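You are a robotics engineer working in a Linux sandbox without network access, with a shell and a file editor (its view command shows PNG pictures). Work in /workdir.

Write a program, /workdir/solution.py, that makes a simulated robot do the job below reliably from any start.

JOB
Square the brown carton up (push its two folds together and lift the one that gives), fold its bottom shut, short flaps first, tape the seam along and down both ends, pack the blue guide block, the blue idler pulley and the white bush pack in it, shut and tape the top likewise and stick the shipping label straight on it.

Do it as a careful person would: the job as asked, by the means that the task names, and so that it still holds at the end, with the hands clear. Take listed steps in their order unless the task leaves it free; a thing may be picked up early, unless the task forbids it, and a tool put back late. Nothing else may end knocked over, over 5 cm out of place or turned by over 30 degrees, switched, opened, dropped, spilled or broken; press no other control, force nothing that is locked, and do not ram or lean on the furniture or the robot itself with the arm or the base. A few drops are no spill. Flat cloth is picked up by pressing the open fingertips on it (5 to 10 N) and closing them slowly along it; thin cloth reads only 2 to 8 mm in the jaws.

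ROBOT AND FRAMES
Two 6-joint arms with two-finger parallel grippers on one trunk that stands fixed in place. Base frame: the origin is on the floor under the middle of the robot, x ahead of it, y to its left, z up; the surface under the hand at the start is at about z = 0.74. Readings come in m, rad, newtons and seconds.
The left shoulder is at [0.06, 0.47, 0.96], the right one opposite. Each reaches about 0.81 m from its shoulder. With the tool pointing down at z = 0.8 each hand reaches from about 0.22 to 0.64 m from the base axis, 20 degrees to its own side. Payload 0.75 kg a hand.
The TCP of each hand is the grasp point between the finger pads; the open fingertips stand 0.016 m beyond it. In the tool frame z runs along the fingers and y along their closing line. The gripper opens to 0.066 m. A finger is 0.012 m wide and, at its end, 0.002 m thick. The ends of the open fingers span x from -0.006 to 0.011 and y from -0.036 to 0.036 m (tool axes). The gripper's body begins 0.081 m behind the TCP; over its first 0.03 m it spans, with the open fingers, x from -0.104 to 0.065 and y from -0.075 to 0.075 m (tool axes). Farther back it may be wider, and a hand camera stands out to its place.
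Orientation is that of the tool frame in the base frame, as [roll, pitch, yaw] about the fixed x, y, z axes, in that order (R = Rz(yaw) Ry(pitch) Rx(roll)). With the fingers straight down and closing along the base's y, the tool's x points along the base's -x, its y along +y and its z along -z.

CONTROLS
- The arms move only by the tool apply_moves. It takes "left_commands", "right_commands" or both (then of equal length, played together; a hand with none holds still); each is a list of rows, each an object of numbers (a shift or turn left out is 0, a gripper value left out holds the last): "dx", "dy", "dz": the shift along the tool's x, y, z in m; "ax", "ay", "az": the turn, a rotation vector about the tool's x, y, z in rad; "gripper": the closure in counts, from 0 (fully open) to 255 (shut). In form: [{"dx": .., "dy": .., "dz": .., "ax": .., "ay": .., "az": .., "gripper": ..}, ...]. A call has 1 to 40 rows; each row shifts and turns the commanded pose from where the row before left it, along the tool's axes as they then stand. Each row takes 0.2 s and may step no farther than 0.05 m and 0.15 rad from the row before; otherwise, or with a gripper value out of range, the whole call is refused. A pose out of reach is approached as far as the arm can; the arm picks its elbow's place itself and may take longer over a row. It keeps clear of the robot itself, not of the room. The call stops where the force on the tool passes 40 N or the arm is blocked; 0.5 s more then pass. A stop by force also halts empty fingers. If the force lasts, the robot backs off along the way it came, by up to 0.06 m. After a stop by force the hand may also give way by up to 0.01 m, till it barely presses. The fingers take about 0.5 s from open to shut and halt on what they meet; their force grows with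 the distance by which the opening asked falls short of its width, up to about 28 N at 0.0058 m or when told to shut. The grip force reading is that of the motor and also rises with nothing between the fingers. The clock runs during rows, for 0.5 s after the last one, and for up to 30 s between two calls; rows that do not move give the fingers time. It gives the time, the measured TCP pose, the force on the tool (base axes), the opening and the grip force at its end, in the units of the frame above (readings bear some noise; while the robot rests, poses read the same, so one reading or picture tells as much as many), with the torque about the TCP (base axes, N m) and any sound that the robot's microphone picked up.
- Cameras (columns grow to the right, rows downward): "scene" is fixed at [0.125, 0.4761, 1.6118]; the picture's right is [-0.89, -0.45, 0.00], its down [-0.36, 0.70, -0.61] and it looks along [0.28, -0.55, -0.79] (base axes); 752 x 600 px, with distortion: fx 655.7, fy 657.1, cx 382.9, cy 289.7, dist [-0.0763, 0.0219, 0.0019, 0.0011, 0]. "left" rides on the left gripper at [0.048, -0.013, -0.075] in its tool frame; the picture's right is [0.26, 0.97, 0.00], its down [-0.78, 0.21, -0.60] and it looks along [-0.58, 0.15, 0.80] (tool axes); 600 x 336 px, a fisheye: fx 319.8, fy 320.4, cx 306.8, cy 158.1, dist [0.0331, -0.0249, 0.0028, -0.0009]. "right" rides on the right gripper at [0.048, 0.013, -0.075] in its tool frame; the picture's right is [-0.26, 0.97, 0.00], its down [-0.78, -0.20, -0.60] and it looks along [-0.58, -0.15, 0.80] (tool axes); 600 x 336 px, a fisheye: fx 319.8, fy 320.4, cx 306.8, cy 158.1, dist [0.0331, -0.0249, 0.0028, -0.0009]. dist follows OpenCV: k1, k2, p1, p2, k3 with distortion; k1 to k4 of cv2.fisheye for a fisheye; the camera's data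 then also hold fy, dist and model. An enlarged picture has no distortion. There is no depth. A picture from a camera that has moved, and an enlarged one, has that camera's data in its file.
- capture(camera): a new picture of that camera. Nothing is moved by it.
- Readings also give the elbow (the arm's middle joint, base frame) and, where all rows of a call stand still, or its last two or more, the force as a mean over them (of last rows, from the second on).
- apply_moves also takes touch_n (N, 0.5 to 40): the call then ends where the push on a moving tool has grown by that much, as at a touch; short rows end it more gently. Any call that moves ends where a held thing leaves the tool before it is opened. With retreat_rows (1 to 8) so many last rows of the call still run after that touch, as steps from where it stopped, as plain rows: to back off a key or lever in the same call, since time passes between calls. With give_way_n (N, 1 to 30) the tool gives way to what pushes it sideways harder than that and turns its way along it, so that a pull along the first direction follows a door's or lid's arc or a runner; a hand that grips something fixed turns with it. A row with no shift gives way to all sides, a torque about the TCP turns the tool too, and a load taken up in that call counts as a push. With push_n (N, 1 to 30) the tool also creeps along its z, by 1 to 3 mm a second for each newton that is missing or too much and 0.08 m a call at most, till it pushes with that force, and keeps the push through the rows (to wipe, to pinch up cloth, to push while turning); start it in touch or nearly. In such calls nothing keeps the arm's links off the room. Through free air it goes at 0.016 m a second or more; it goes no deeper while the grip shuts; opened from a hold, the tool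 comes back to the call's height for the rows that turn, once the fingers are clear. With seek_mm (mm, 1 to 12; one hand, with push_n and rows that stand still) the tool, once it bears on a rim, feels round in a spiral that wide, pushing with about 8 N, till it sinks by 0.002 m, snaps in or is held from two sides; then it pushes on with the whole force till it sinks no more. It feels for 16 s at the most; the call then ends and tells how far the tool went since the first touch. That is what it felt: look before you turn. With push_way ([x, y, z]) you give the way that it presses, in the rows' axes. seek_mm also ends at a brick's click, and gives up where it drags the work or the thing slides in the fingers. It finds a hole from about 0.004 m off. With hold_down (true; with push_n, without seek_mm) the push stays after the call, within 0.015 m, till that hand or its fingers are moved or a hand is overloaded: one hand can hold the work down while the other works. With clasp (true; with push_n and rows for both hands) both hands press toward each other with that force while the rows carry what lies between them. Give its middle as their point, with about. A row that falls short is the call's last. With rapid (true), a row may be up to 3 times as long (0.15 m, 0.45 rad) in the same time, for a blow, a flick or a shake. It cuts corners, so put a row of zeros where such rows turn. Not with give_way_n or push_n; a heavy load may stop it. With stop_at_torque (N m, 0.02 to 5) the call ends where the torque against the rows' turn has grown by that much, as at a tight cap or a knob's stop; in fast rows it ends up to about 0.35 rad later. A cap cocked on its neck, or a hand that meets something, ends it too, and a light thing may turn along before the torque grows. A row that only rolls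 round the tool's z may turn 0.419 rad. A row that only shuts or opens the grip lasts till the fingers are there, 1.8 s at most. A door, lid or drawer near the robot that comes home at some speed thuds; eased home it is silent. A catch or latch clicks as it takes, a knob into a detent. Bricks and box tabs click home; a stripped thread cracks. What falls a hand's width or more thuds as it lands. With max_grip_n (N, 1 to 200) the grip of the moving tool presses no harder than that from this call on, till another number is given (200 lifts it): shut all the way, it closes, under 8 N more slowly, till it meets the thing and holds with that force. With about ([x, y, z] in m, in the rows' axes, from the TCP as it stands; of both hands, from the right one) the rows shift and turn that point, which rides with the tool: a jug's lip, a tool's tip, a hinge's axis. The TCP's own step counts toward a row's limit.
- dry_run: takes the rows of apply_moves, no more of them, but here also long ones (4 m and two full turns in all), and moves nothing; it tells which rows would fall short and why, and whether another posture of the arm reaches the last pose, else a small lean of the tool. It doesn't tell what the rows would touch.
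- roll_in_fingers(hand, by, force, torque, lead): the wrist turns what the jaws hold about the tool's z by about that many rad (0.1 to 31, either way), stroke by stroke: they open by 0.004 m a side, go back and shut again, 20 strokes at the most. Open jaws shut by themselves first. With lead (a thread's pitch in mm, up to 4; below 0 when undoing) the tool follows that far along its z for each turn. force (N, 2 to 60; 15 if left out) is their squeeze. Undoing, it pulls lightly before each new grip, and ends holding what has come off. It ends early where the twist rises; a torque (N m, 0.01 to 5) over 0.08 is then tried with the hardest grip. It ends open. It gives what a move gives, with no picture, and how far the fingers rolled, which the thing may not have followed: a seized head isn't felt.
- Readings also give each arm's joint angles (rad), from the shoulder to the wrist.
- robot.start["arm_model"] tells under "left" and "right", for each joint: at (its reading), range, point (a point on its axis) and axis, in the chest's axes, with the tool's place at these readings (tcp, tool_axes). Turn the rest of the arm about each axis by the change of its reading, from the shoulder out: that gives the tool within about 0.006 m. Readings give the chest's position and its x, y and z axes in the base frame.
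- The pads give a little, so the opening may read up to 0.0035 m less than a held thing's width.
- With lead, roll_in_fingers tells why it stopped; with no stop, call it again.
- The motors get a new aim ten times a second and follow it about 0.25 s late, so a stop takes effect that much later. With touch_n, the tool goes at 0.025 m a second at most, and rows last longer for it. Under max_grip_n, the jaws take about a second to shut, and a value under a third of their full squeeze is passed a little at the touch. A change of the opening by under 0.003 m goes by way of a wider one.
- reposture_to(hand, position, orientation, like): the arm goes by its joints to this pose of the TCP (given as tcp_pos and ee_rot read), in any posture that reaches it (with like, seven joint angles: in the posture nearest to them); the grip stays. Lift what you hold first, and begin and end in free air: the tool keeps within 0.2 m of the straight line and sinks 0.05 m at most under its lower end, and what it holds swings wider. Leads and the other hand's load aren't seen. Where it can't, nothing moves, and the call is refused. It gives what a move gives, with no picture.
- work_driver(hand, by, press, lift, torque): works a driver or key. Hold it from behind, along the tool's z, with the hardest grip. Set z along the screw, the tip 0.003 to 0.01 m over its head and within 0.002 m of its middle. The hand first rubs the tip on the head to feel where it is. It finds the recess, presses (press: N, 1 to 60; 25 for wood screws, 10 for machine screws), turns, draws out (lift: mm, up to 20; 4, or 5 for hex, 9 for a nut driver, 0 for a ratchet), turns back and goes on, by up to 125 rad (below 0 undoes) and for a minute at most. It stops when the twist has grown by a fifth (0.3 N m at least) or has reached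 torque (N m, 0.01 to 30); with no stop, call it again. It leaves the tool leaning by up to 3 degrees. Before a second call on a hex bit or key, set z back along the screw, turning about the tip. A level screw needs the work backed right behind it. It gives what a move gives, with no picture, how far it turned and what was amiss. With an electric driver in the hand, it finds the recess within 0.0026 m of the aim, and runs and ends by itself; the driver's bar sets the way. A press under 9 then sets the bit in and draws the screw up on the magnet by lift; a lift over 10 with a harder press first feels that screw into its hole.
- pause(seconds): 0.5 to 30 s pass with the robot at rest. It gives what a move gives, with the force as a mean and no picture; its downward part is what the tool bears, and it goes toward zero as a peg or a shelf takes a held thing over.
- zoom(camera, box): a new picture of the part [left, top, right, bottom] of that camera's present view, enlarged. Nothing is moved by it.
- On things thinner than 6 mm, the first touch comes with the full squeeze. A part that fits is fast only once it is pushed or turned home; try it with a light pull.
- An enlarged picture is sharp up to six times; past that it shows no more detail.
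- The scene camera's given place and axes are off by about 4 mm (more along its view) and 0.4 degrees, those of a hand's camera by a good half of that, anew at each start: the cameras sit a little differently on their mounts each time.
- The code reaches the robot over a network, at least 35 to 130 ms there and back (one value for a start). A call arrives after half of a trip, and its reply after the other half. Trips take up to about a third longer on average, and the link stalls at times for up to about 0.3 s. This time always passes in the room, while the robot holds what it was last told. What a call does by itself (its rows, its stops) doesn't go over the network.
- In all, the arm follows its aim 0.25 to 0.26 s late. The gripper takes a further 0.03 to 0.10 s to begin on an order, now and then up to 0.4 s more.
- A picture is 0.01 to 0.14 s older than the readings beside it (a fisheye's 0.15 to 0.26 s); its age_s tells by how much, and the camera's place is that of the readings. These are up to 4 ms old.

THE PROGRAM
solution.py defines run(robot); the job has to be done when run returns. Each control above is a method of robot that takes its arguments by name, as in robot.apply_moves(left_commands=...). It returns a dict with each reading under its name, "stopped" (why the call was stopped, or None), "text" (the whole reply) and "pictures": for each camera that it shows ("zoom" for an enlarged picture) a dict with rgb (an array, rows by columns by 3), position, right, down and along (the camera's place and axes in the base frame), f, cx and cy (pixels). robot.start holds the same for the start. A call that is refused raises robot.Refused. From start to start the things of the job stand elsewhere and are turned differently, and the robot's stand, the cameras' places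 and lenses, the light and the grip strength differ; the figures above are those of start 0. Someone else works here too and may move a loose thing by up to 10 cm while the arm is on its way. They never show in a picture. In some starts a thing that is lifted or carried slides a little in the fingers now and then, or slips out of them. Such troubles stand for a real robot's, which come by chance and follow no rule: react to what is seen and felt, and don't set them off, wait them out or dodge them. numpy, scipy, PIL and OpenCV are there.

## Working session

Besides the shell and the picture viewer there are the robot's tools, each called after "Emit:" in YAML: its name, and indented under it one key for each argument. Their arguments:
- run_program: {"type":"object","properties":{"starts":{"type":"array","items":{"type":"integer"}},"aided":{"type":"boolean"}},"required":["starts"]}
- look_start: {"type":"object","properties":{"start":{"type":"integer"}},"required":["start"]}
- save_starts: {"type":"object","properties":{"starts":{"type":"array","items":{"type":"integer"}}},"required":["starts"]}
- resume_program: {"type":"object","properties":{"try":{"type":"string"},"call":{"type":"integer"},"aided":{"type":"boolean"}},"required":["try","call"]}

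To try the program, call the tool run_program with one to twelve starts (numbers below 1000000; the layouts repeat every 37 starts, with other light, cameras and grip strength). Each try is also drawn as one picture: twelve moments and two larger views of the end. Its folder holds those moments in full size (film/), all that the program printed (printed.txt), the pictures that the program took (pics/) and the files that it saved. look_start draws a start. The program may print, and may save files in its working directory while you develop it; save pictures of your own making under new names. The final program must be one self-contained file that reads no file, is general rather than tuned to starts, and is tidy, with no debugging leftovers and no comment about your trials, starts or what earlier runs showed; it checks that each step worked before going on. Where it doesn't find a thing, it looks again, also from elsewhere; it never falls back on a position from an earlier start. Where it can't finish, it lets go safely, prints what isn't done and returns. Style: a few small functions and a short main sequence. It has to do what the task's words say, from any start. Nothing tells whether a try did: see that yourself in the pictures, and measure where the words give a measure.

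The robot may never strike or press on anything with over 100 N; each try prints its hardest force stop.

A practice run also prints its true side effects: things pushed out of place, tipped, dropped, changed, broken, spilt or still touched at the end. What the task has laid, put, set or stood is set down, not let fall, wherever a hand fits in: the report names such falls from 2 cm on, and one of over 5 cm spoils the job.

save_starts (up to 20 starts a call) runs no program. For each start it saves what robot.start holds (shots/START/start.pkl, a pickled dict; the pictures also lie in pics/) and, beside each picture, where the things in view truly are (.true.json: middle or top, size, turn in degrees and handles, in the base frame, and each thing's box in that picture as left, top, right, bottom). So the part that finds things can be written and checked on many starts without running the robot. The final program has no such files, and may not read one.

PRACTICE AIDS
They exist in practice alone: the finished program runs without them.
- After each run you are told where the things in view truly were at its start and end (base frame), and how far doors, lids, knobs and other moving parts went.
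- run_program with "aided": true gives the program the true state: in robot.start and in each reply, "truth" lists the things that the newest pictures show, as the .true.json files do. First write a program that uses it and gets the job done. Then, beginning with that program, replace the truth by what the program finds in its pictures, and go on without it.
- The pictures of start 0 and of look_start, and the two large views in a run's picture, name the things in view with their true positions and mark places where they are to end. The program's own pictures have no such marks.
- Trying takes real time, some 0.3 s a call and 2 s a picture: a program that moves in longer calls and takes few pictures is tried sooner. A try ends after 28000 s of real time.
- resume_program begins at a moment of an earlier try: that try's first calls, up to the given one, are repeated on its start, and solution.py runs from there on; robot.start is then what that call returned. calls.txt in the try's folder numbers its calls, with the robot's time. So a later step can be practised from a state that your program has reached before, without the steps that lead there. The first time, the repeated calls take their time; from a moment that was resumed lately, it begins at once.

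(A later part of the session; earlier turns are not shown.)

```bash
cd /workdir && cat src/a_core.py
```

```text
"""Erect, tape, pack, close and label a carton with two soft arms.

Lengths are in metres, forces in newtons, joint angles in radians and all other
angles in degrees. The arms are springs, so a force is exerted by aiming beyond
the point of contact by as much as the joints give under that force.
"""
import contextlib
import itertools
import re
from typing import NamedTuple

import cv2
import numpy as np
from scipy.ndimage import map_coordinates
from scipy.optimize import least_squares
from scipy.spatial import ConvexHull
from scipy.spatial.transform import Rotation


class Failed(Exception):
    """A step cannot be finished."""


# ------------------------------------------------------------------ geometry

X, Y, Z = np.eye(3)
ZERO = np.zeros(3)
TABLE = 0.74


def vec(*numbers):
    return np.array(numbers, float)


def norm(v):
    return np.linalg.norm(v, axis=-1)


def unit(v):
    return v / norm(v)[..., None]


def sin(angle):
    return np.sin(np.radians(angle))


def cos(angle):
    return np.cos(np.radians(angle))


def wrap(angle, period=360):
    return (angle + period / 2) % period - period / 2


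def bearing(v):
    return np.degrees(np.arctan2(v[1], v[0]))


def rotation(vector):
    return cv2.Rodrigues(np.asarray(vector, float))[0]


def rotation_vector(matrix):
    return Rotation.from_matrix(matrix).as_rotvec()


def turn(axis, angle):
    return rotation(axis * np.radians(angle))


def pointing(heading, dip, roll=0):
    """Tool axes with the fingers dipped below a heading; at roll 0 the camera is underneath."""
    return turn(Z, heading) @ turn(Y, 90 + dip) @ turn(Z, roll)


def frame(z, towards_x):
    y = unit(np.cross(z, towards_x))
    return np.column_stack([np.cross(y, unit(z)), y, unit(z)])


def cuboid(xs, ys, zs):
    return np.array(list(itertools.product(xs, ys, zs)), float)


def cylinder(x, y, radius, zs):
    return np.array([(x + radius * cos(a), y + radius * sin(a), z) for a in range(0, 360, 18) for z in zs])


def clearance(points, solids):
    """The least distance of the points from any of the convex solids."""
    return min(((points @ faces[:, :3].T + faces[:, 3]).max(axis=1).min()
                for faces in (ConvexHull(solid).equations for solid in solids)), default=1.0)


def gap_between(one, other):
    """The distance between the footprints of two convex solids; below zero where they overlap."""
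    ways = np.array([turn(Z, angle) @ X for angle in range(0, 360, 3)]).T
    return ((one @ ways).min(axis=0) - (other @ ways).max(axis=0)).max()


class Place(NamedTuple):
    """A frame that stands on the table."""
    x: float
    y: float
    yaw: float

    @property
    def axes(self):
        return turn(Z, self.yaw)

    def at(self, x=0.0, y=0.0, z=0.0):
        return self.to_world(vec(x, y, z))

    def shifted(self, x, y):
        return Place(*self.at(x, y)[:2], self.yaw)

    def to_world(self, points):
        return points @ self.axes.T + (self.x, self.y, TABLE)

    def to_local(self, points):
        return (points - (self.x, self.y, TABLE)) @ self.axes

    def is_near(self, other, distance, angle):
        return norm(self.at() - other.at()) < distance and abs(wrap(self.yaw - other.yaw)) < angle

    def clear_of(self, solid, corners, room, shift):
        """The place, moved by as much of a shift as gives a thing with these corners room beside the solid."""
        options = [self.shifted(*(share * vec(*shift))) for share in np.linspace(0, 1, 7)]
        return next((place for place in options if gap_between(place.to_world(corners), solid) > room), options[-1])

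    def towards(self, other, share):
        return Place(*(self + share * vec(other.x - self.x, other.y - self.y, wrap(other.yaw - self.yaw))))


# ------------------------------------------------------------------ the arms

UPPER_ARM, ELBOW_CRANK, FOREARM, HAND = np.hypot(0.3, 0.06), np.arctan2(0.06, 0.3), 0.3, 0.2158
TIP_BEYOND_TCP, STRAIGHT_WRIST, ACROSS_CHEST = 0.016, 0.14, 1.7
JOINT_LOW = vec(-3.054, -1.815, 0.46, -3.054, -1.832, -3.054)
JOINT_HIGH = vec(3.054, 1.221, 3.106, 3.054, 2.199, 3.054)
STIFFNESS = vec(78, 265, 200, 100, 250, 10.4)
FRICTION = vec(0.002, 0.011, 0.007, 0.003, 0.003, 0.003)
SAG = vec(0, 0.007, 0.005, 0, 0, 0)
HAND_BODY = np.vstack([cuboid((-0.02, 0.02), np.linspace(-0.075, 0.075, 7), (-0.094, -0.119)),
                       cuboid((-0.104, -0.08, -0.055), (-0.022, 0.022), (-0.121, -0.156)),
                       cuboid([0.065], (-0.03, 0.03), [-0.085])])
STAND_FRONT, STAND_TOP = 0.19, 0.86
OPEN, SHUT = 0.066, 0.0
FAST, SLOW, CREEP = 0.18, 0.07, 0.035
ROW_TIME, ROW_SHIFT, ROW_TURN, ROWS_PER_CALL = 0.2, 0.046, 0.14, 40


class Pose(NamedTuple):
    """A waypoint: fingertips, tool axes, jaw opening, the force and moment to exert, and the speed."""
    tip: np.ndarray
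    axes: np.ndarray
    gap: float = None
    push: np.ndarray = ZERO
    twist: np.ndarray = ZERO
    speed: float = FAST

    def but(self, shift=ZERO, **changes):
        return self._replace(tip=self.tip + shift, **changes)

    def slack(self, shift=ZERO, **changes):
        return self.but(shift, push=ZERO, twist=ZERO, **changes)

    def backed(self, distance, **changes):
        return self.slack(-distance * self.axes[:, 2], **changes)

    def towards(self, goal, share):
        swing = rotation(share * rotation_vector(self.axes.T @ goal.axes))
        return Pose(self.tip + share * (goal.tip - self.tip), self.axes @ swing,
                    self.gap if goal.gap is None else goal.gap,
                    self.push + share * (goal.push - self.push), self.twist + share * (goal.twist - self.twist))

    def to_world(self, points):
        return self.tip + points @ self.axes.T

    def meets_stand(self):
        return any(x < STAND_FRONT and z < STAND_TOP for x, _, z in self.to_world(HAND_BODY))

    def rows_to(self, goal):
        way = max(norm(goal.tip - self.tip), 0.25 * norm(rotation_vector(self.axes.T @ goal.axes)),
                  0.002 * norm(goal.push - self.push))
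        return int(way / goal.speed / ROW_TIME) + (1 if goal.gap in (None, self.gap) else 2)


def joint_legs(start, goal):
    """Small steps between two postures: one leg, or the two before and after the wrist bends the other way.

    An arm swings to or from its parking place across the chest only while it is folded.
    """
    first = vec(goal[0], *start[1:]) if abs(start[0]) > ACROSS_CHEST else start
    last = vec(start[0], *goal[1:]) if abs(goal[0]) > ACROSS_CHEST else goal
    legs = [(start, first, last, goal)]
    if start[4] * goal[4] < 0:
        before, after = (vec(*(first + last)[:4] / 2, np.copysign(0.3, end[4]), (first + last)[5] / 2) for end in (start, goal))
        legs = [(start, first, before), (after, last, goal)]
    return [np.vstack([leg[0], *(np.linspace(a, b, int(norm(b - a) / 0.13) + 2)[1:] for a, b in zip(leg, leg[1:]) if a is not b)])
            for leg in legs]


class Arm:
    """Kinematics of one arm, its latest readings and what it was last told."""

    def __init__(self, name, side, reply):
        self.name, self.side = name, side
        self.shoulder = vec(0.06, 0.47 * side, 0.96)
        self.joint_error = np.zeros(6)
        self.camera_error = np.zeros(6)
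        self.sent_gap = OPEN
        self.read(reply)
        self.forget_aim()

    def read(self, reply):
        self.read_joints = self.mirror * np.delete(reply[self.name + "_joint angles"], 2)
        self.read_tcp = np.array(reply[self.name + "_tcp_pos"])
        self.read_axes = Rotation.from_euler("xyz", reply[self.name + "_ee_rot"]).as_matrix()
        self.gap = reply[self.name + "_opening"]
        self.force = np.array(reply[self.name + "_force"])

    @property
    def mirror(self):
        return vec(-self.side, 1, 1, -self.side, 1, -self.side)

    @property
    def joints(self):
        return self.read_joints + self.joint_error

    @property
    def pose(self):
        return self.forward(self.joints)

    def forget_sent(self):
        """After a stop or a change of posture the robot aims about where it stands."""
        self.sent, self.sent_joints, self.arrivals = Pose(self.read_tcp, self.read_axes), self.read_joints, 0

    def review_sent(self):
        """Rows are relative, so what the robot aims at shows only in where the free arm comes to rest."""
        self.arrivals = min(self.arrivals + 1, 6)
        self.sent = self.sent.towards(self.tcp(self.read_joints - SAG + FRICTION * self.drag), 1 / self.arrivals)

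    def forget_aim(self):
        self.forget_sent()
        self.drag = np.zeros(6)
        self.aim_here()

    def aim_here(self):
        self.aim, self.aim_joints, self.trim = self.pose.but(gap=self.sent_gap), self.joints, ZERO

    def skeleton(self, joints):
        """Shoulder, elbow, wrist and fingertips, and the tool axes."""
        upper = rotation(Z * joints[0]) @ rotation(Y * joints[1])
        fore = upper @ rotation(Y * joints[2])
        axes = fore @ rotation(Z * joints[3]) @ rotation(Y * joints[4]) @ rotation(Z * joints[5])
        links = [self.shoulder, upper @ (0.06, 0, 0.3), FOREARM * fore[:, 2], HAND * axes[:, 2]]
        return np.cumsum(links, axis=0), axes

    def forward(self, joints):
        points, axes = self.skeleton(joints)
        return Pose(points[3], axes)

    def postures(self, pose):
        """Joint angles for the pose with the wrist either way round; none where it is too far."""
        wrist = pose.tip - HAND * pose.axes[:, 2] - self.shoulder
        span = norm(wrist)
        if span > UPPER_ARM + FOREARM - 0.002:
            return []
        waist = np.arctan2(wrist[1], wrist[0])
        lean = (np.arctan2(norm(wrist[:2]), wrist[2]) - ELBOW_CRANK
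                - np.arccos((UPPER_ARM ** 2 + span ** 2 - FOREARM ** 2) / (2 * UPPER_ARM * span)))
        elbow = np.pi + ELBOW_CRANK - np.arccos((UPPER_ARM ** 2 + FOREARM ** 2 - span ** 2) / (2 * UPPER_ARM * FOREARM))
        rest = (rotation(Z * waist) @ rotation(Y * (lean + elbow))).T @ pose.axes
        twist, spin = np.arctan2(rest[1, 2], rest[0, 2]), np.arctan2(rest[2, 1], -rest[2, 0])
        bend = np.arccos(np.clip(rest[2, 2], -1, 1))
        return [vec(waist, lean, elbow, twist, bend, spin),
                vec(waist, lean, elbow, wrap(twist + np.pi, 2 * np.pi), -bend, wrap(spin + np.pi, 2 * np.pi))]

    def inverse(self, pose, near):
        options = [near + wrap(joints - near, 2 * np.pi) for joints in self.postures(pose)]
        return min(options, key=lambda joints: np.abs(joints - near).sum(), default=None)

    def margin(self, joints):
        """How far the joints are from their limits."""
        if joints is None:
            return -1.0
        return min((joints - self.joint_error - JOINT_LOW).min(), (JOINT_HIGH - joints + self.joint_error).min())

    def posture_for(self, poses, bent=STRAIGHT_WRIST):
        """The posture at the first pose from which all the others are reached best, or None."""
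        way = [a.towards(b, share) for a, b in zip(poses, poses[1:]) for share in (0.25, 0.5, 0.75, 1)]
        if any(pose.meets_stand() for pose in poses):
            return None
        best, best_score = None, -np.inf
        for first in self.postures(poses[0]):
            joints, margin = first, self.margin(first)
            for pose in way:
                if margin > 0:
                    joints = self.inverse(pose, joints)
                    margin = -1 if joints is None else min(margin, self.margin(joints), abs(joints[4]) - bent)
            score = min(margin, 0.3) - 0.01 * np.abs(first - self.aim_joints).sum()
            if margin > 0.03 and score > best_score:
                best, best_score = first, score
        return best

    def reaches(self, *poses):
        return self.posture_for(poses) is not None

    def radial(self, point, dip, swing=0, roll=0):
        """Tool axes that point away from the shoulder, the way in which the arm is stiffest."""
        return pointing(bearing(point - self.shoulder) + swing, dip, roll)

    def give(self, joints, pose):
        """How far the joints give when the tool exerts the pose's force and moment."""
        (shoulder, elbow, wrist, tip), axes = self.skeleton(joints)
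        hinge, fore = rotation(Z * joints[0]) @ Y, unit(wrist - elbow)
        spindles = np.array([Z, hinge, hinge, fore, rotation(fore * joints[3]) @ hinge, axes[:, 2]])
        levers = tip - np.array([shoulder, shoulder, elbow, wrist, wrist, wrist])
        return np.sum(spindles * (np.cross(levers, pose.push) + pose.twist), axis=1) / STIFFNESS

    def order(self, pose, joints=None):
        """Take the pose as the next aim; give the joint readings and the opening to ask for."""
        if joints is None:
            joints = self.inverse(pose.but(self.trim), self.aim_joints)
        if self.margin(joints) < -0.02:
            raise Failed(f"the {self.name} hand cannot reach {pose.tip.round(3)}")
        self.drag = np.clip(self.drag + (joints - self.aim_joints) / 0.004, -1, 1)
        self.aim, self.aim_joints = pose, joints
        asked = joints - self.joint_error - SAG + FRICTION * self.drag + self.give(joints, pose)
        return np.clip(asked, JOINT_LOW + 0.005, JOINT_HIGH - 0.005), pose.gap

    def tcp(self, joints):
        return self.forward(joints).backed(TIP_BEYOND_TCP)

    def rows_needed(self, start, goal):
        first, last = self.tcp(start), self.tcp(goal)
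        swing = norm(rotation_vector(first.axes.T @ last.axes))
        return int(max(norm(last.tip - first.tip) / ROW_SHIFT, swing / ROW_TURN, np.abs(goal - start).max() / 0.25)) + 1

    def row(self, joints, gap):
        """The row of apply_moves that takes the commanded pose on to these joint readings."""
        pose = self.tcp(joints)
        step = np.r_[self.sent.axes.T @ (pose.tip - self.sent.tip), rotation_vector(self.sent.axes.T @ pose.axes)]
        row = dict(zip(("dx", "dy", "dz", "ax", "ay", "az"), step.round(7).tolist()))
        row["gripper"] = float(255 * (1 - gap / OPEN))
        self.sent, self.sent_joints, self.sent_gap = pose, joints, gap
        return row

    def halt_at(self, joints, gap, fell_short):
        """A row out of reach ends a call; the robot goes on aiming at that row, as far as it can."""
        self.row(self.read_joints - SAG + self.give(self.joints, self.aim) if fell_short else joints, gap)
        self.aim, self.aim_joints = self.pose.but(gap=gap, push=self.aim.push, twist=self.aim.twist), self.joints

    def raised(self, joints, height):
        while self.forward(joints).tip[2] < height and joints[1] > -1.5:
            joints = joints - vec(0, 0.01, 0, 0, 0, 0)
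        return joints

    def legs_to(self, poses, over):
        """Swing joint by joint to the first pose, with the fingertips above a height on the way."""
        goal = self.posture_for(poses, STRAIGHT_WRIST * self.reaches(*poses))
        if goal is None:
            raise Failed(f"the {self.name} hand cannot work at {poses[-1].tip.round(3)}")
        legs = [[self.raised(joints, over) for joints in leg] for leg in joint_legs(self.aim_joints, goal)]
        legs[-1].append(goal)
        gap, self.trim = self.aim.gap if poses[0].gap is None else poses[0].gap, ZERO
        return [[self.order(self.forward(joints).but(gap=gap), joints) for joints in leg] for leg in legs]


class Rig:
    """Both arms, moved together. A plan maps each arm that moves to its waypoints."""

    def __init__(self, robot):
        self.robot = robot
        self.left, self.right = self.arms = Arm("left", 1, robot.start), Arm("right", -1, robot.start)
        self.heard = ""

    def other(self, arm):
        return self.right if arm is self.left else self.left

    def call(self, control, **arguments):
        reply = getattr(self.robot, control)(**arguments)
        if "left_tcp_pos" in reply:
            for arm in self.arms:
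                arm.read(reply)
        self.heard += str(reply.get("heard", ""))
        return reply

    def ran_on(self, reply, moved):
        """Whether a move ran without a stop. A stop slackens both arms, so a resting one presses anew."""
        if reply["stopped"]:
            pressing = {arm: [arm.aim] for arm in self.arms if arm not in moved and arm.aim.push.any()}
            for arm in self.arms:
                arm.forget_aim()
            if pressing:
                self.move(pressing)
        return not reply["stopped"]

    def send(self, steps):
        """One call of apply_moves; say whether it ran to its end."""
        reply = self.call("apply_moves", **{arm.name + "_commands": [arm.row(*step) for step in own]
                                            for arm, own in steps.items()})
        short = {key.split()[0]: int(re.search(r"\d+", text)[0]) for key, text in reply.items() if "out of reach" in key}
        if short:
            for arm, own in steps.items():
                arm.halt_at(*own[min(short.values()) - 1], arm.name in short)
        return self.ran_on(reply, steps) and not short

    def play(self, orders):
        """Cut the arms' orders into rows and send them; say whether they ran to the end."""
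        steps = {arm: [(arm.sent_joints, arm.sent_gap)] for arm in orders}
        for index in range(max(map(len, orders.values()), default=0)):
            now = {arm: (steps[arm][-1][0], *own[min(index, len(own) - 1)]) for arm, own in orders.items()}
            count = max(arm.rows_needed(start, joints) for arm, (start, joints, _) in now.items())
            for arm, (start, joints, gap) in now.items():
                steps[arm] += [(between, gap) for between in np.linspace(start, joints, count + 1)[1:]]
        for first in range(1, max(map(len, steps.values()), default=0), ROWS_PER_CALL):
            if not self.send({arm: own[first:first + ROWS_PER_CALL] for arm, own in steps.items()}):
                return False
        for arm in orders:
            arm.aim_joints = arm.inverse(arm.forward(arm.aim_joints), arm.joints)
        return True

    def move(self, plan):
        """Go in straight lines through the waypoints, the arms in step with each other."""
        orders = {arm: [] for arm in plan}
        for index in range(max(map(len, plan.values()))):
            legs = {arm: (arm.aim, poses[min(index, len(poses) - 1)]) for arm, poses in plan.items()}
            count = max(start.rows_to(goal) for start, goal in legs.values())
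            for arm, (start, goal) in legs.items():
                orders[arm] += [arm.order(start.towards(goal, (row + 1) / count)) for row in range(count)]
        return self.play(orders)

    def reposture(self, arm, joints, gap):
        """Go by the joints to these readings; rows cannot take the wrist through straight."""
        pose = arm.tcp(joints)
        try:
            reply = self.call("reposture_to", hand=arm.name, position=pose.tip.tolist(),
                              orientation=Rotation.from_matrix(pose.axes).as_euler("xyz").tolist(),
                              like=np.insert(arm.mirror * joints, 2, 0).tolist())
        except self.robot.Refused:
            return self.play({arm: [(joints, gap)]})
        arm.forget_sent()
        return self.ran_on(reply, [arm])

    def travel(self, plan, over):
        """Go through the air to the first waypoints, in postures that suit the following ones."""
        for _ in range(3):
            legs = {arm: arm.legs_to(poses, over) for arm, poses in plan.items()}
            later = {arm: own[1] for arm, own in legs.items() if own[1:]}
            if self.play({arm: own[0] for arm, own in legs.items()}) and (
                    not later or all(self.reposture(arm, *leg[0]) for arm, leg in later.items()) and self.play(later)):
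                for arm in plan:
                    if not plan[arm][0].push.any():
                        arm.review_sent()
                return
            over += 0.03
        raise Failed("an arm was stopped on its way")

    def perform(self, plan, over):
        self.travel(plan, over)
        return self.move({arm: poses[1:] for arm, poses in plan.items()})

    def settle(self, arm):
        """Trim away what the joints' friction leaves between the tool and its aim; say whether the tool is free."""
        for _ in range(3):
            miss = arm.aim.tip - arm.pose.tip
            if 0.0015 < norm(miss) < 0.02:
                arm.trim = arm.trim + 0.8 * miss
                self.move({arm: [arm.aim]})
        return norm(arm.aim.tip - arm.pose.tip) < 0.01

    def bear(self, arm, way):
        """Trim the aim along a push to where the tool meets something, so that the force is as meant."""
        arm.trim = np.clip((arm.pose.tip - arm.aim.tip) @ way, -0.014, 0.014) * way
        self.move({arm: [arm.aim]})

    def wait(self, seconds):
        self.call("pause", seconds=seconds)
```

```bash
cd /workdir && cat src/b_vision.py src/c_bench.py
```

```text
# ------------------------------------------------------------------ the things

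HALF_LENGTH, HALF_WIDTH, WALL, FLAP, CARD = 0.12, 0.085, 0.101, 0.085, 0.0035
FOLD, FLAT_SIDE, SLOT = HALF_LENGTH + HALF_WIDTH, WALL / 2 + FLAP, HALF_LENGTH - HALF_WIDTH
LABEL_HEIGHT = 0.075
ROLLER = vec(0.11, -0.061, 0.029)


class Thing(NamedTuple):
    """Something to look for: its colour, its convex parts, and the merit and share of marking that prove it."""
    name: str
    colour: str
    solids: list
    proof: float = 0.6
    marking: float = 0
    roll: float = 0

    @property
    def corners(self):
        return np.vstack(self.solids)

    @property
    def size(self):
        return np.ptp(self.corners, axis=0)

    def tipped(self, roll, pitch=0):
        """The thing as it rests on another of its sides."""
        solids = [(solid - self.size * Z / 2) @ (turn(Y, pitch) @ turn(X, roll)).T for solid in self.solids]
        lowest = np.vstack(solids)[:, 2].min()
        return self._replace(solids=[solid - lowest * Z for solid in solids], roll=roll)


BLOCK = Thing("guide block", "blue", [cuboid((-0.052, 0.052), (-0.026, 0.026), (0, 0.028))])
PULLEY = Thing("idler pulley", "blue", [cylinder(0, 0, 0.027, (0, 0.026))])
PACK = Thing("bush pack", "pale", [cuboid((-0.035, 0.035), (-0.0225, 0.0225), (0, 0.03))])
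GOODS = BLOCK, PULLEY, PACK
LABEL = Thing("label", "white", [cuboid((-0.057, 0.057), (-0.038, 0.038), [LABEL_HEIGHT])])
FLAT = Thing("carton", "card", [cuboid((-FLAT_SIDE, FLAT_SIDE), (-0.203, 0.203), (0.002, 0.011))], 0.4)
ROLL = cylinder(0, 0, 0.054, (0.005, 0.053))
GUN = Thing("tape gun", "gun", [ROLL, cuboid((-0.188, -0.06), (-0.038, -0.016), (0.014, 0.044))], 0.45, 0.1)
UNDER_PLATE = GUN._replace(solids=[ROLL[ROLL[:, 1] > 0.01], np.minimum(GUN.solids[1], (-0.083, 1, 1))])
SHAPES = {BLOCK.name: [BLOCK, BLOCK.tipped(90)],
          PULLEY.name: [PULLEY, PULLEY.tipped(90)],
          PACK.name: [PACK, PACK.tipped(90), PACK.tipped(90, 90)],
          GUN.name: [GUN, UNDER_PLATE.tipped(180), GUN.tipped(90, -6), GUN.tipped(-90, -21)]}


def lying_tube(angle):
    """The carton opened by an angle, in the frame in which it lay flat."""
    lower = cuboid((-FLAT_SIDE, FLAT_SIDE), (-SLOT, FOLD), [0.002])
    return Thing("carton", "card", [np.vstack([lower, lower + 2 * HALF_WIDTH * vec(0, -cos(angle), sin(angle))])], 0.4)


def standing_box(top, short, far, near):
    """The carton on end, with its upper short flaps and each long one folded in by these angles."""
    def side(xs, ys, inwards, angle):
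        hinge = cuboid(xs, ys, [top])
        return cuboid(xs, ys, (0, top)), np.vstack([hinge, hinge + FLAP * (sin(angle) * inwards + cos(angle) * Z)])

    width, length = (-HALF_WIDTH, HALF_WIDTH), (-HALF_LENGTH, HALF_LENGTH)
    bottom = [cuboid(width, length, [0])] if top < WALL + FLAP else []
    return Thing("carton", "card", [*side(width, [HALF_LENGTH], -Y, short), *side(width, [-HALF_LENGTH], Y, short),
                                    *side([HALF_WIDTH], length, -X, far), *side([-HALF_WIDTH], length, X, near), *bottom], 0.4)


# ------------------------------------------------------------------ vision

def tones(picture):
    """Brightness, warmth and yellowness; shade changes only the first."""
    red, green, blue = np.log(cv2.GaussianBlur(picture["rgb"].astype(np.float32), (0, 0), 1) + 4).transpose(2, 0, 1)
    return green, red - blue, 2 * green - red - blue


def table_tint(picture):
    """Warmth and yellowness of the table top as this camera renders them."""
    light, warm, yellow = tones(picture)
    plain = (np.abs(yellow - np.median(yellow)) < 0.15) & (light > 3.3)
    brown = plain & (warm > np.percentile(warm[plain], 93) - 0.2)
    return vec(np.median(warm[brown]), np.percentile(yellow[brown], 33))


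def colour_maps(picture, tint):
    """For each colour 1 where it shows, more at a marking, -1 where it does not and 0 where the robot may hide it."""
    light, warm, yellow = tones(picture)
    warm, yellow = warm - tint[0], yellow - tint[1]
    brown = np.abs(warm) < 0.22
    light = light - np.median(light[brown & (np.abs(yellow) < 0.04)])
    grey = (np.abs(warm + 0.62) < 0.36) & (np.abs(yellow) < 0.25)
    hidden = cv2.morphologyEx(grey.astype(np.uint8), cv2.MORPH_OPEN, np.ones((7, 7))) > 0
    green = (yellow > 0.35) & (np.abs(warm + 0.8) < 0.4)
    tape, red = (yellow > 0.2) & (warm > 0.25), (yellow < -0.4) & (warm > 0.1)
    white = cv2.morphologyEx((grey & (light > 0.6)).astype(np.uint8), cv2.MORPH_CLOSE, np.ones((5, 5))) > 0
    elsewhere = np.where(hidden, 0.0, -1.0)
    return {"light": light,
            "warm": warm,
            "yellow": yellow,
            "shown": 1.0 - hidden,
            "table": 1.0 * (brown & (np.abs(yellow) < 0.06) & (light < 0.35)),
            "card": np.where(warm > -0.22, np.clip(yellow / 0.045 - 1, -1, 1), 0),
            "blue": np.where(warm < -1.2, 1, elsewhere),
            "pale": np.where(green, 3, np.where(grey & (light > -0.3), 1, elsewhere)),
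            "white": np.where(white, 1.0, -1.0),
            "tape": 1.0 * tape,
            "gun": np.where(red, 2, np.where(tape, 1, elsewhere))}


class View:
    """A picture, and where its camera truly was."""

    def __init__(self, picture, tint, arm=None):
        self.picture, self.arm, self.maps = picture, arm, colour_maps(picture, tint)
        self.mount = np.array(picture["position"]), np.column_stack([picture[k] for k in ("right", "down", "along")])
        if arm:
            self.read_joints = arm.read_joints
            self.mount = (arm.read_axes.T @ (self.mount[0] - arm.read_tcp) - TIP_BEYOND_TCP * Z,
                          arm.read_axes.T @ self.mount[1])

    def correct(self, scene_error):
        (position, axes), error = self.mount, self.arm.camera_error if self.arm else scene_error
        self.position, self.axes = position + axes @ error[:3], axes @ rotation(error[3:])
        if self.arm:
            tool = self.arm.forward(self.read_joints + self.arm.joint_error)
            self.position, self.axes = tool.to_world(self.position), tool.axes @ self.axes
        return self

    def project(self, points):
        lens, k = self.picture, self.picture["dist"]
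        x, y, z = np.moveaxis((points - self.position) @ self.axes, -1, 0)
        if lens.get("model") == "fisheye":
            off = np.hypot(x, y) + 1e-9
            angle = np.arctan2(off, z)
            gain = angle * np.polyval([*k[::-1], 1], np.minimum(angle, 1.4) ** 2) / off
            u, v = x * gain, y * gain
        else:
            x, y = x / z, y / z
            square = x * x + y * y
            gain = 1 + k[0] * square + k[1] * square ** 2 + 2 * (k[2] * y + k[3] * x)
            u, v = x * gain + k[3] * square, y * gain + k[2] * square
        return np.array([v * lens["fy"] + lens["cy"], u * lens["f"] + lens["cx"]])

    def sample(self, colour, points):
        return map_coordinates(self.maps[colour], self.project(points), order=1, output=np.float32)

    def blank(self, colour, solid):
        """Take no notice of a colour where the solid stands."""
        cv2.fillConvexPoly(self.maps[colour], cv2.convexHull(self.project(solid)[::-1].T.astype(np.int32)), 0)

    def along_rays(self, points, height):
        """Where the lines of sight through the points are at this height."""
        rays = points - self.position
        return self.position + rays * ((height - self.position[2]) / rays[..., 2])[..., None]


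def level_grid(centre, half, cell):
    steps = np.arange(-half, half + 1) * cell
    return centre + np.stack([*np.meshgrid(steps, steps), np.zeros((steps.size, steps.size))], axis=-1)


def silhouette(view, thing, place, centre, half, cell):
    """The cells of a level grid that the thing covers in the view, and a rim around them."""
    inside = np.zeros((2 * half + 1, 2 * half + 1), np.float32)
    for solid in thing.solids:
        cells = (view.along_rays(place.to_world(solid), centre[2]) - centre)[:, :2] / cell + half
        cv2.fillConvexPoly(inside, cv2.convexHull(np.round(cells * 16).astype(np.int32)), 1, shift=4)
    width = half // 10 * 2 + 1
    return inside, cv2.dilate(inside, cv2.getStructuringElement(cv2.MORPH_ELLIPSE, (width, width))) - inside


def match(view, thing, place, reach, yaws, half):
    """Slide and turn the thing's silhouette over the view; give the best place, its merit and the cell size."""
    centre = place.at(z=thing.corners[:, 2].mean())
    turned = np.vstack([place._replace(yaw=yaw).to_world(thing.corners) for yaw in yaws])
    cell = 1.15 * np.abs(view.along_rays(turned, centre[2]) - centre).max() / half
    slack = int(reach / cell) + 1
    patch = view.sample(thing.colour, level_grid(centre, half + slack, cell))
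    results, rim_weight = [], 3 if reach > 0.1 else 1
    for yaw in yaws:
        inside, rim = silhouette(view, thing, place._replace(yaw=yaw), centre, half, cell)
        _, score, _, (column, row) = cv2.minMaxLoc(cv2.matchTemplate(patch, inside - rim_weight * rim, cv2.TM_CCORR))
        window = patch[row:row + len(inside), column:column + len(inside)]
        plain = np.clip(3 * cv2.blur(np.minimum(window, 1), (7, 7)), -1, 1)
        merit = np.average(plain, weights=inside) - np.average(plain > 0.6, weights=rim)
        merit *= np.average(window > 1, weights=inside) >= thing.marking
        results.append((score, merit, Place(place.x + (column - slack) * cell, place.y + (row - slack) * cell, yaw)))
    _, merit, place = max(results)
    return place, merit, cell


def locate(view, thing, place, reach, swing):
    """Find the thing within a reach and a swing of a place. Merit 1 is a whole, clean outline."""
    for half, step, next_swing in (20, 10, swing), (30, 6, 8), (60, 2, 2.5), (120, 0.5, 0):
        yaws = place.yaw + step * np.arange(-(swing // step), swing // step + 1)
        place, merit, cell = match(view, thing, place, reach, yaws, half)
        reach, swing = 4 * cell, min(swing, next_swing)
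    return place._replace(yaw=wrap(place.yaw)), merit


def identify(view, shapes, place, reach, swing):
    """The shape that fits the view best and its place, or None."""
    sightings = [(shape, *locate(view, shape, place, reach, swing)) for shape in shapes if view]
    proven = [(shape, seen, merit) for shape, seen, merit in sightings if merit > shape.proof]
    return max(proven, key=lambda sighting: sighting[2])[:2] if proven else None
# ------------------------------------------------------------------ the bench

HIGH, PARKED = 1.0, 1.05
MIDDLE = Place(0.45, -0.15, 0)
WHOLE_TABLE = cuboid((0.32, 0.6), (-0.55, -0.33, -0.1, 0.1, 0.3), [TABLE])


def folded(arm, waist):
    return Pose(vec(*arm.shoulder[:2], PARKED) + 0.27 * turn(Z, waist) @ X, pointing(waist, 90), OPEN)


def is_folded(arm, waist):
    return norm(folded(arm, waist).tip - arm.aim.tip) < 0.015


def sight_clearance(arm, joints, eye, points):
    """How far the arm stays from the lines of sight to the points."""
    bones = arm.skeleton(joints)[0]
    body = np.linspace(bones[:-1], bones[1:], 6).reshape(-1, 1, 3)
    return norm(body - np.linspace(eye, points, 30).reshape(-1, 3)).min()


def eye_pose(arm, eye, target, roll):
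    """The pose in which the hand's camera is at the eye and sees the target between the open fingers."""
    sight = unit(target - eye)
    axes = turn(sight, roll) @ frame(sight, target - arm.shoulder + Z) @ frame(vec(-0.72, 0.19 * arm.side, 0.66), -X).T
    return Pose(eye - axes @ (0.048, -0.013 * arm.side, -0.091), axes, OPEN)


class Bench(Rig):
    """The robot with its cameras, and where things were last seen."""

    def __init__(self, robot):
        super().__init__(robot)
        pictures = robot.start["pictures"]
        self.tints = {name: table_tint(picture) for name, picture in pictures.items()}
        self.scene_eye, self.scene_error = np.array(pictures["scene"]["position"]), np.zeros(6)
        self.places, self.carton = {}, FLAT
        self.gun_home = self.table_front = self.table_left = self.load = None

    @property
    def headroom(self):
        """The height at which the fingertips pass over everything on the table."""
        return TABLE + max(0.14, self.carton.size[2] + 0.045)

    def look(self, arm=None):
        """A view from the arm's camera, or else from the scene camera."""
        name = arm.name if arm else "scene"
        self.wait(0.6)
        picture = self.call("capture", camera=name)["pictures"][name]
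        return View(picture, self.tints[name], arm).correct(self.scene_error)

    def fold_up(self, *arms):
        """Take the arms up and out of each other's way."""
        self.travel({arm: [folded(arm, 0)] for arm in arms if not is_folded(arm, np.degrees(arm.joints[0]))}, PARKED)

    def stand_clear(self, points):
        """Fold both arms up where they hide none of the points from the scene camera."""
        def merit(arm, waist):
            joints = arm.posture_for([folded(arm, waist)])
            room = sight_clearance(arm, joints, self.scene_eye, points)
            return min(room, 0.09) - 0.003 * abs(joints[0] - arm.joints[0])

        waists = {arm: max(arm.side * vec(-105, -20, 0, 10, 40), key=lambda waist: merit(arm, waist)) for arm in self.arms}
        self.travel({arm: [folded(arm, waist)] for arm, waist in waists.items() if not is_folded(arm, waist)}, PARKED)

    def look_closely(self, arm, target, height, rolls=(0, 40, -40, 90, -90), aside=0, back=0.05):
        """A view of the target from the arm's camera, or None where the arm cannot bring it there."""
        home = turn(Z, bearing(arm.shoulder - target)) @ X
        for nearer, roll in itertools.product(np.arange(0, 0.5, 0.04), rolls):
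            pose = eye_pose(arm, target + back * turn(Z, aside) @ home + nearer * home + height * Z, target, roll)
            joints = arm.posture_for([pose])
            if joints is not None and 0.25 < abs(joints[4]) < 1.9 and pose.tip[0] < 0.58 and pose.tip[1] > -0.62:
                self.travel({arm: [pose]}, HIGH)
                return self.look(arm)
        return None

    def views_of(self, points):
        """The scene with the arms out of it, then the table spot by spot from their cameras."""
        self.stand_clear(points)
        yield self.look()
        middle = points.mean(axis=0)
        for target in middle, *sorted(WHOLE_TABLE, key=lambda spot: norm(spot - middle)):
            arm = min(self.arms, key=lambda arm: norm(arm.shoulder - target))
            self.fold_up(self.other(arm))
            yield self.look_closely(arm, target, 0.38)

    def find(self, shapes, reach, swing):
        """Which of its shapes a thing has now and where it is, sought around where it was."""
        name, place = shapes[0].name, self.places[shapes[0].name]
        for view in self.views_of(place.to_world(shapes[0].corners)):
            if view and name != FLAT.name:
                view.blank(shapes[0].colour, self.places[FLAT.name].to_world(self.carton.corners))
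            sighting = identify(view, shapes, place, reach, swing)
            if sighting:
                self.places[name] = sighting[1]
                return sighting
        raise Failed(f"the {name} is not to be seen")


# ------------------------------------------------------------------ calibration

def flat_outline():
    """Points on the edges of the flat carton's upper layer, and the outward normals there."""
    short, long, crease = FLAT_SIDE - CARD, FLAT_SIDE, WALL / 2
    end, near, far = FOLD - CARD, SLOT + 0.0045, SLOT - 0.0045
    edges = [((0, FOLD), (crease, FOLD), Y), ((crease, end), (short, end), Y), ((short, end), (short, near), X),
             ((short, near), (crease, near), -Y), ((crease, far), (long, far), Y), ((long, far), (long, -end), X),
             ((long, -end), (crease, -end), -Y), ((crease, -FOLD), (0, -FOLD), -Y)]
    half = np.array([((x, y, np.interp(y, (SLOT, FOLD), (0.013, 0.0075))) + 0.0012 * normal, normal)
                     for a, b, normal in edges for x, y in np.linspace(a, b, int(norm(vec(*a) - b) / 0.008))[1:-1]])
    return np.concatenate([half, half * (-1, 1, 1)]).swapaxes(0, 1)


OUTLINE, OUTWARD = flat_outline()
VIEWPOINTS = [(0.34, -130, 0, 0), (0.29, -75, -40, 0.2), (0.4, -25, 40, 0),
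              (0.29, 25, 0, 0.3), (0.38, 75, 40, 0.2), (0.31, 130, -20, 0)]
JOINT_SPREAD = vec(0.02, 0.017, 0.016, 0.055, 0.017, 0.03)
CAMERA_SPREAD = vec(0.004, 0.004, 0.007, 0.007, 0.007, 0.007)
ERROR_SPREAD = np.r_[np.tile(np.r_[JOINT_SPREAD, 0.55 * CAMERA_SPREAD], 2), CAMERA_SPREAD, 0.1, 0.1, 20]


def edge_rays(view, place, reach):
    """Which outline points show as edges near where the place puts them, and the camera's rays to them."""
    points, normals = place.to_world(OUTLINE), OUTWARD @ place.axes.T
    probes = points + np.linspace(-reach, reach, 60)[:, None, None] * normals

    def beyond(colour, distance):
        return view.sample(colour, probes + distance * normals)

    if reach > 0.015:
        drop = sum(beyond("card", -distance) - beyond("card", distance) for distance in (0.002, 0.005, 0.008)) - 4
    else:
        drop = np.exp(beyond("light", -0.002)) - np.exp(beyond("light", 0.002)) - 0.15
        drop *= (beyond("card", -0.005) > -0.3) & (np.sum(unit(view.position - points) * normals, axis=1) < 0.35)
    edges = probes[drop.argmax(axis=0), np.arange(len(points))]
    good = (drop.max(axis=0) > 0) & (view.sample("shown", edges + 0.006 * normals) > 0.9)
    return good, (edges[good] - view.position) @ view.axes


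def fit_errors(bench, views, place):
    """Find the joint and camera errors that make all views agree on the flat carton; say whether they do."""
    def adopt(scaled):
        errors = scaled * ERROR_SPREAD
        for arm, own in zip(bench.arms, errors[:24].reshape(2, 12)):
            arm.joint_error, arm.camera_error = own[:6], own[6:]
        bench.scene_error = errors[24:30]
        for view in views:
            view.correct(bench.scene_error)
        return Place(*(errors[30:] + place))

    def misses(scaled):
        now, lengths = adopt(scaled), []
        for view, (good, rays) in zip(views, sightings):
            hits = now.to_local(view.along_rays(view.position + rays @ view.axes.T, TABLE + OUTLINE[good, 2]))
            lengths.append(np.sum((hits - OUTLINE[good]) * OUTWARD[good], axis=1))
        return np.concatenate(lengths)

    def cost(scaled):
        miss = misses(scaled)
        return np.r_[miss / np.sqrt(1 + np.abs(miss) / (0.2 * reach)) / 0.002, scaled]

    scaled = np.zeros(len(ERROR_SPREAD))
    for reach in 0.03, 0.02, 0.01, 0.005:
        seen = adopt(scaled)
        sightings = [edge_rays(view, locate(view, FLAT, seen, 0.09, 12)[0] if reach > 0.025 else seen, reach) for view in views]
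        scaled = least_squares(cost, scaled, ftol=1e-4).x
    bench.places[FLAT.name] = adopt(scaled)
    return np.percentile(np.abs(misses(scaled)), 75) < 0.0016 and np.percentile([good.mean() for good, _ in sightings], 25) > 0.25


def find_flat(bench, reach):
    """The flat carton, with its y towards the fold that is nearer to the slots in its upper side."""
    (_, place), view = bench.find([FLAT], reach, 90), bench.look()
    slots = vec(*(cuboid((-0.12, -0.1, -0.08, 0.08, 0.1, 0.12), [y], [0.012]) for y in np.arange(0.02, 0.05, 0.001)))
    bench.places[FLAT.name] = min(place, place._replace(yaw=wrap(place.yaw + 180)),
                                  key=lambda turned: view.sample("light", turned.to_world(slots)).mean(axis=1).min())
    return bench.places[FLAT.name]


def match_tints(bench, arm, views, scene):
    """Take the table's tint in a hand's camera from the spots where the scene camera sees it bare."""
    grid = level_grid(MIDDLE.at(), 50, 0.01)
    bare = grid[cv2.blur(scene.sample("table", grid), (7, 7)) > 0.7]
    warm, yellow, shown = (np.concatenate([view.sample(key, bare) for view in views]) for key in ("warm", "yellow", "shown"))
    plain = (shown > 0.9) & (np.abs(warm) < 0.25)
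    bench.tints[arm.name] += vec(np.median(warm[plain]), np.median(yellow[plain]))
    for view in views:
        view.maps = colour_maps(view.picture, bench.tints[arm.name])


def calibrate(bench):
    """Learn where the hands and cameras truly are by looking at the flat carton from many sides."""
    bench.places[FLAT.name] = MIDDLE
    for twist in 0, 25, -25:
        place, views = find_flat(bench, 0.4), [bench.look()]
        for arm in bench.arms:
            own = list(filter(None, [bench.look_closely(arm, place.at(), height, roll + twist + vec(0, 20, -20), aside, back)
                                     for height, roll, aside, back in VIEWPOINTS]))
            match_tints(bench, arm, own, views[0])
            views += own
            bench.fold_up(arm)
        if find_flat(bench, 0.2).is_near(place, 0.005, 2) and fit_errors(bench, views, place):
            for arm in bench.arms:
                arm.aim_here()
            return
    raise Failed("the cameras do not agree on the flat carton")
```

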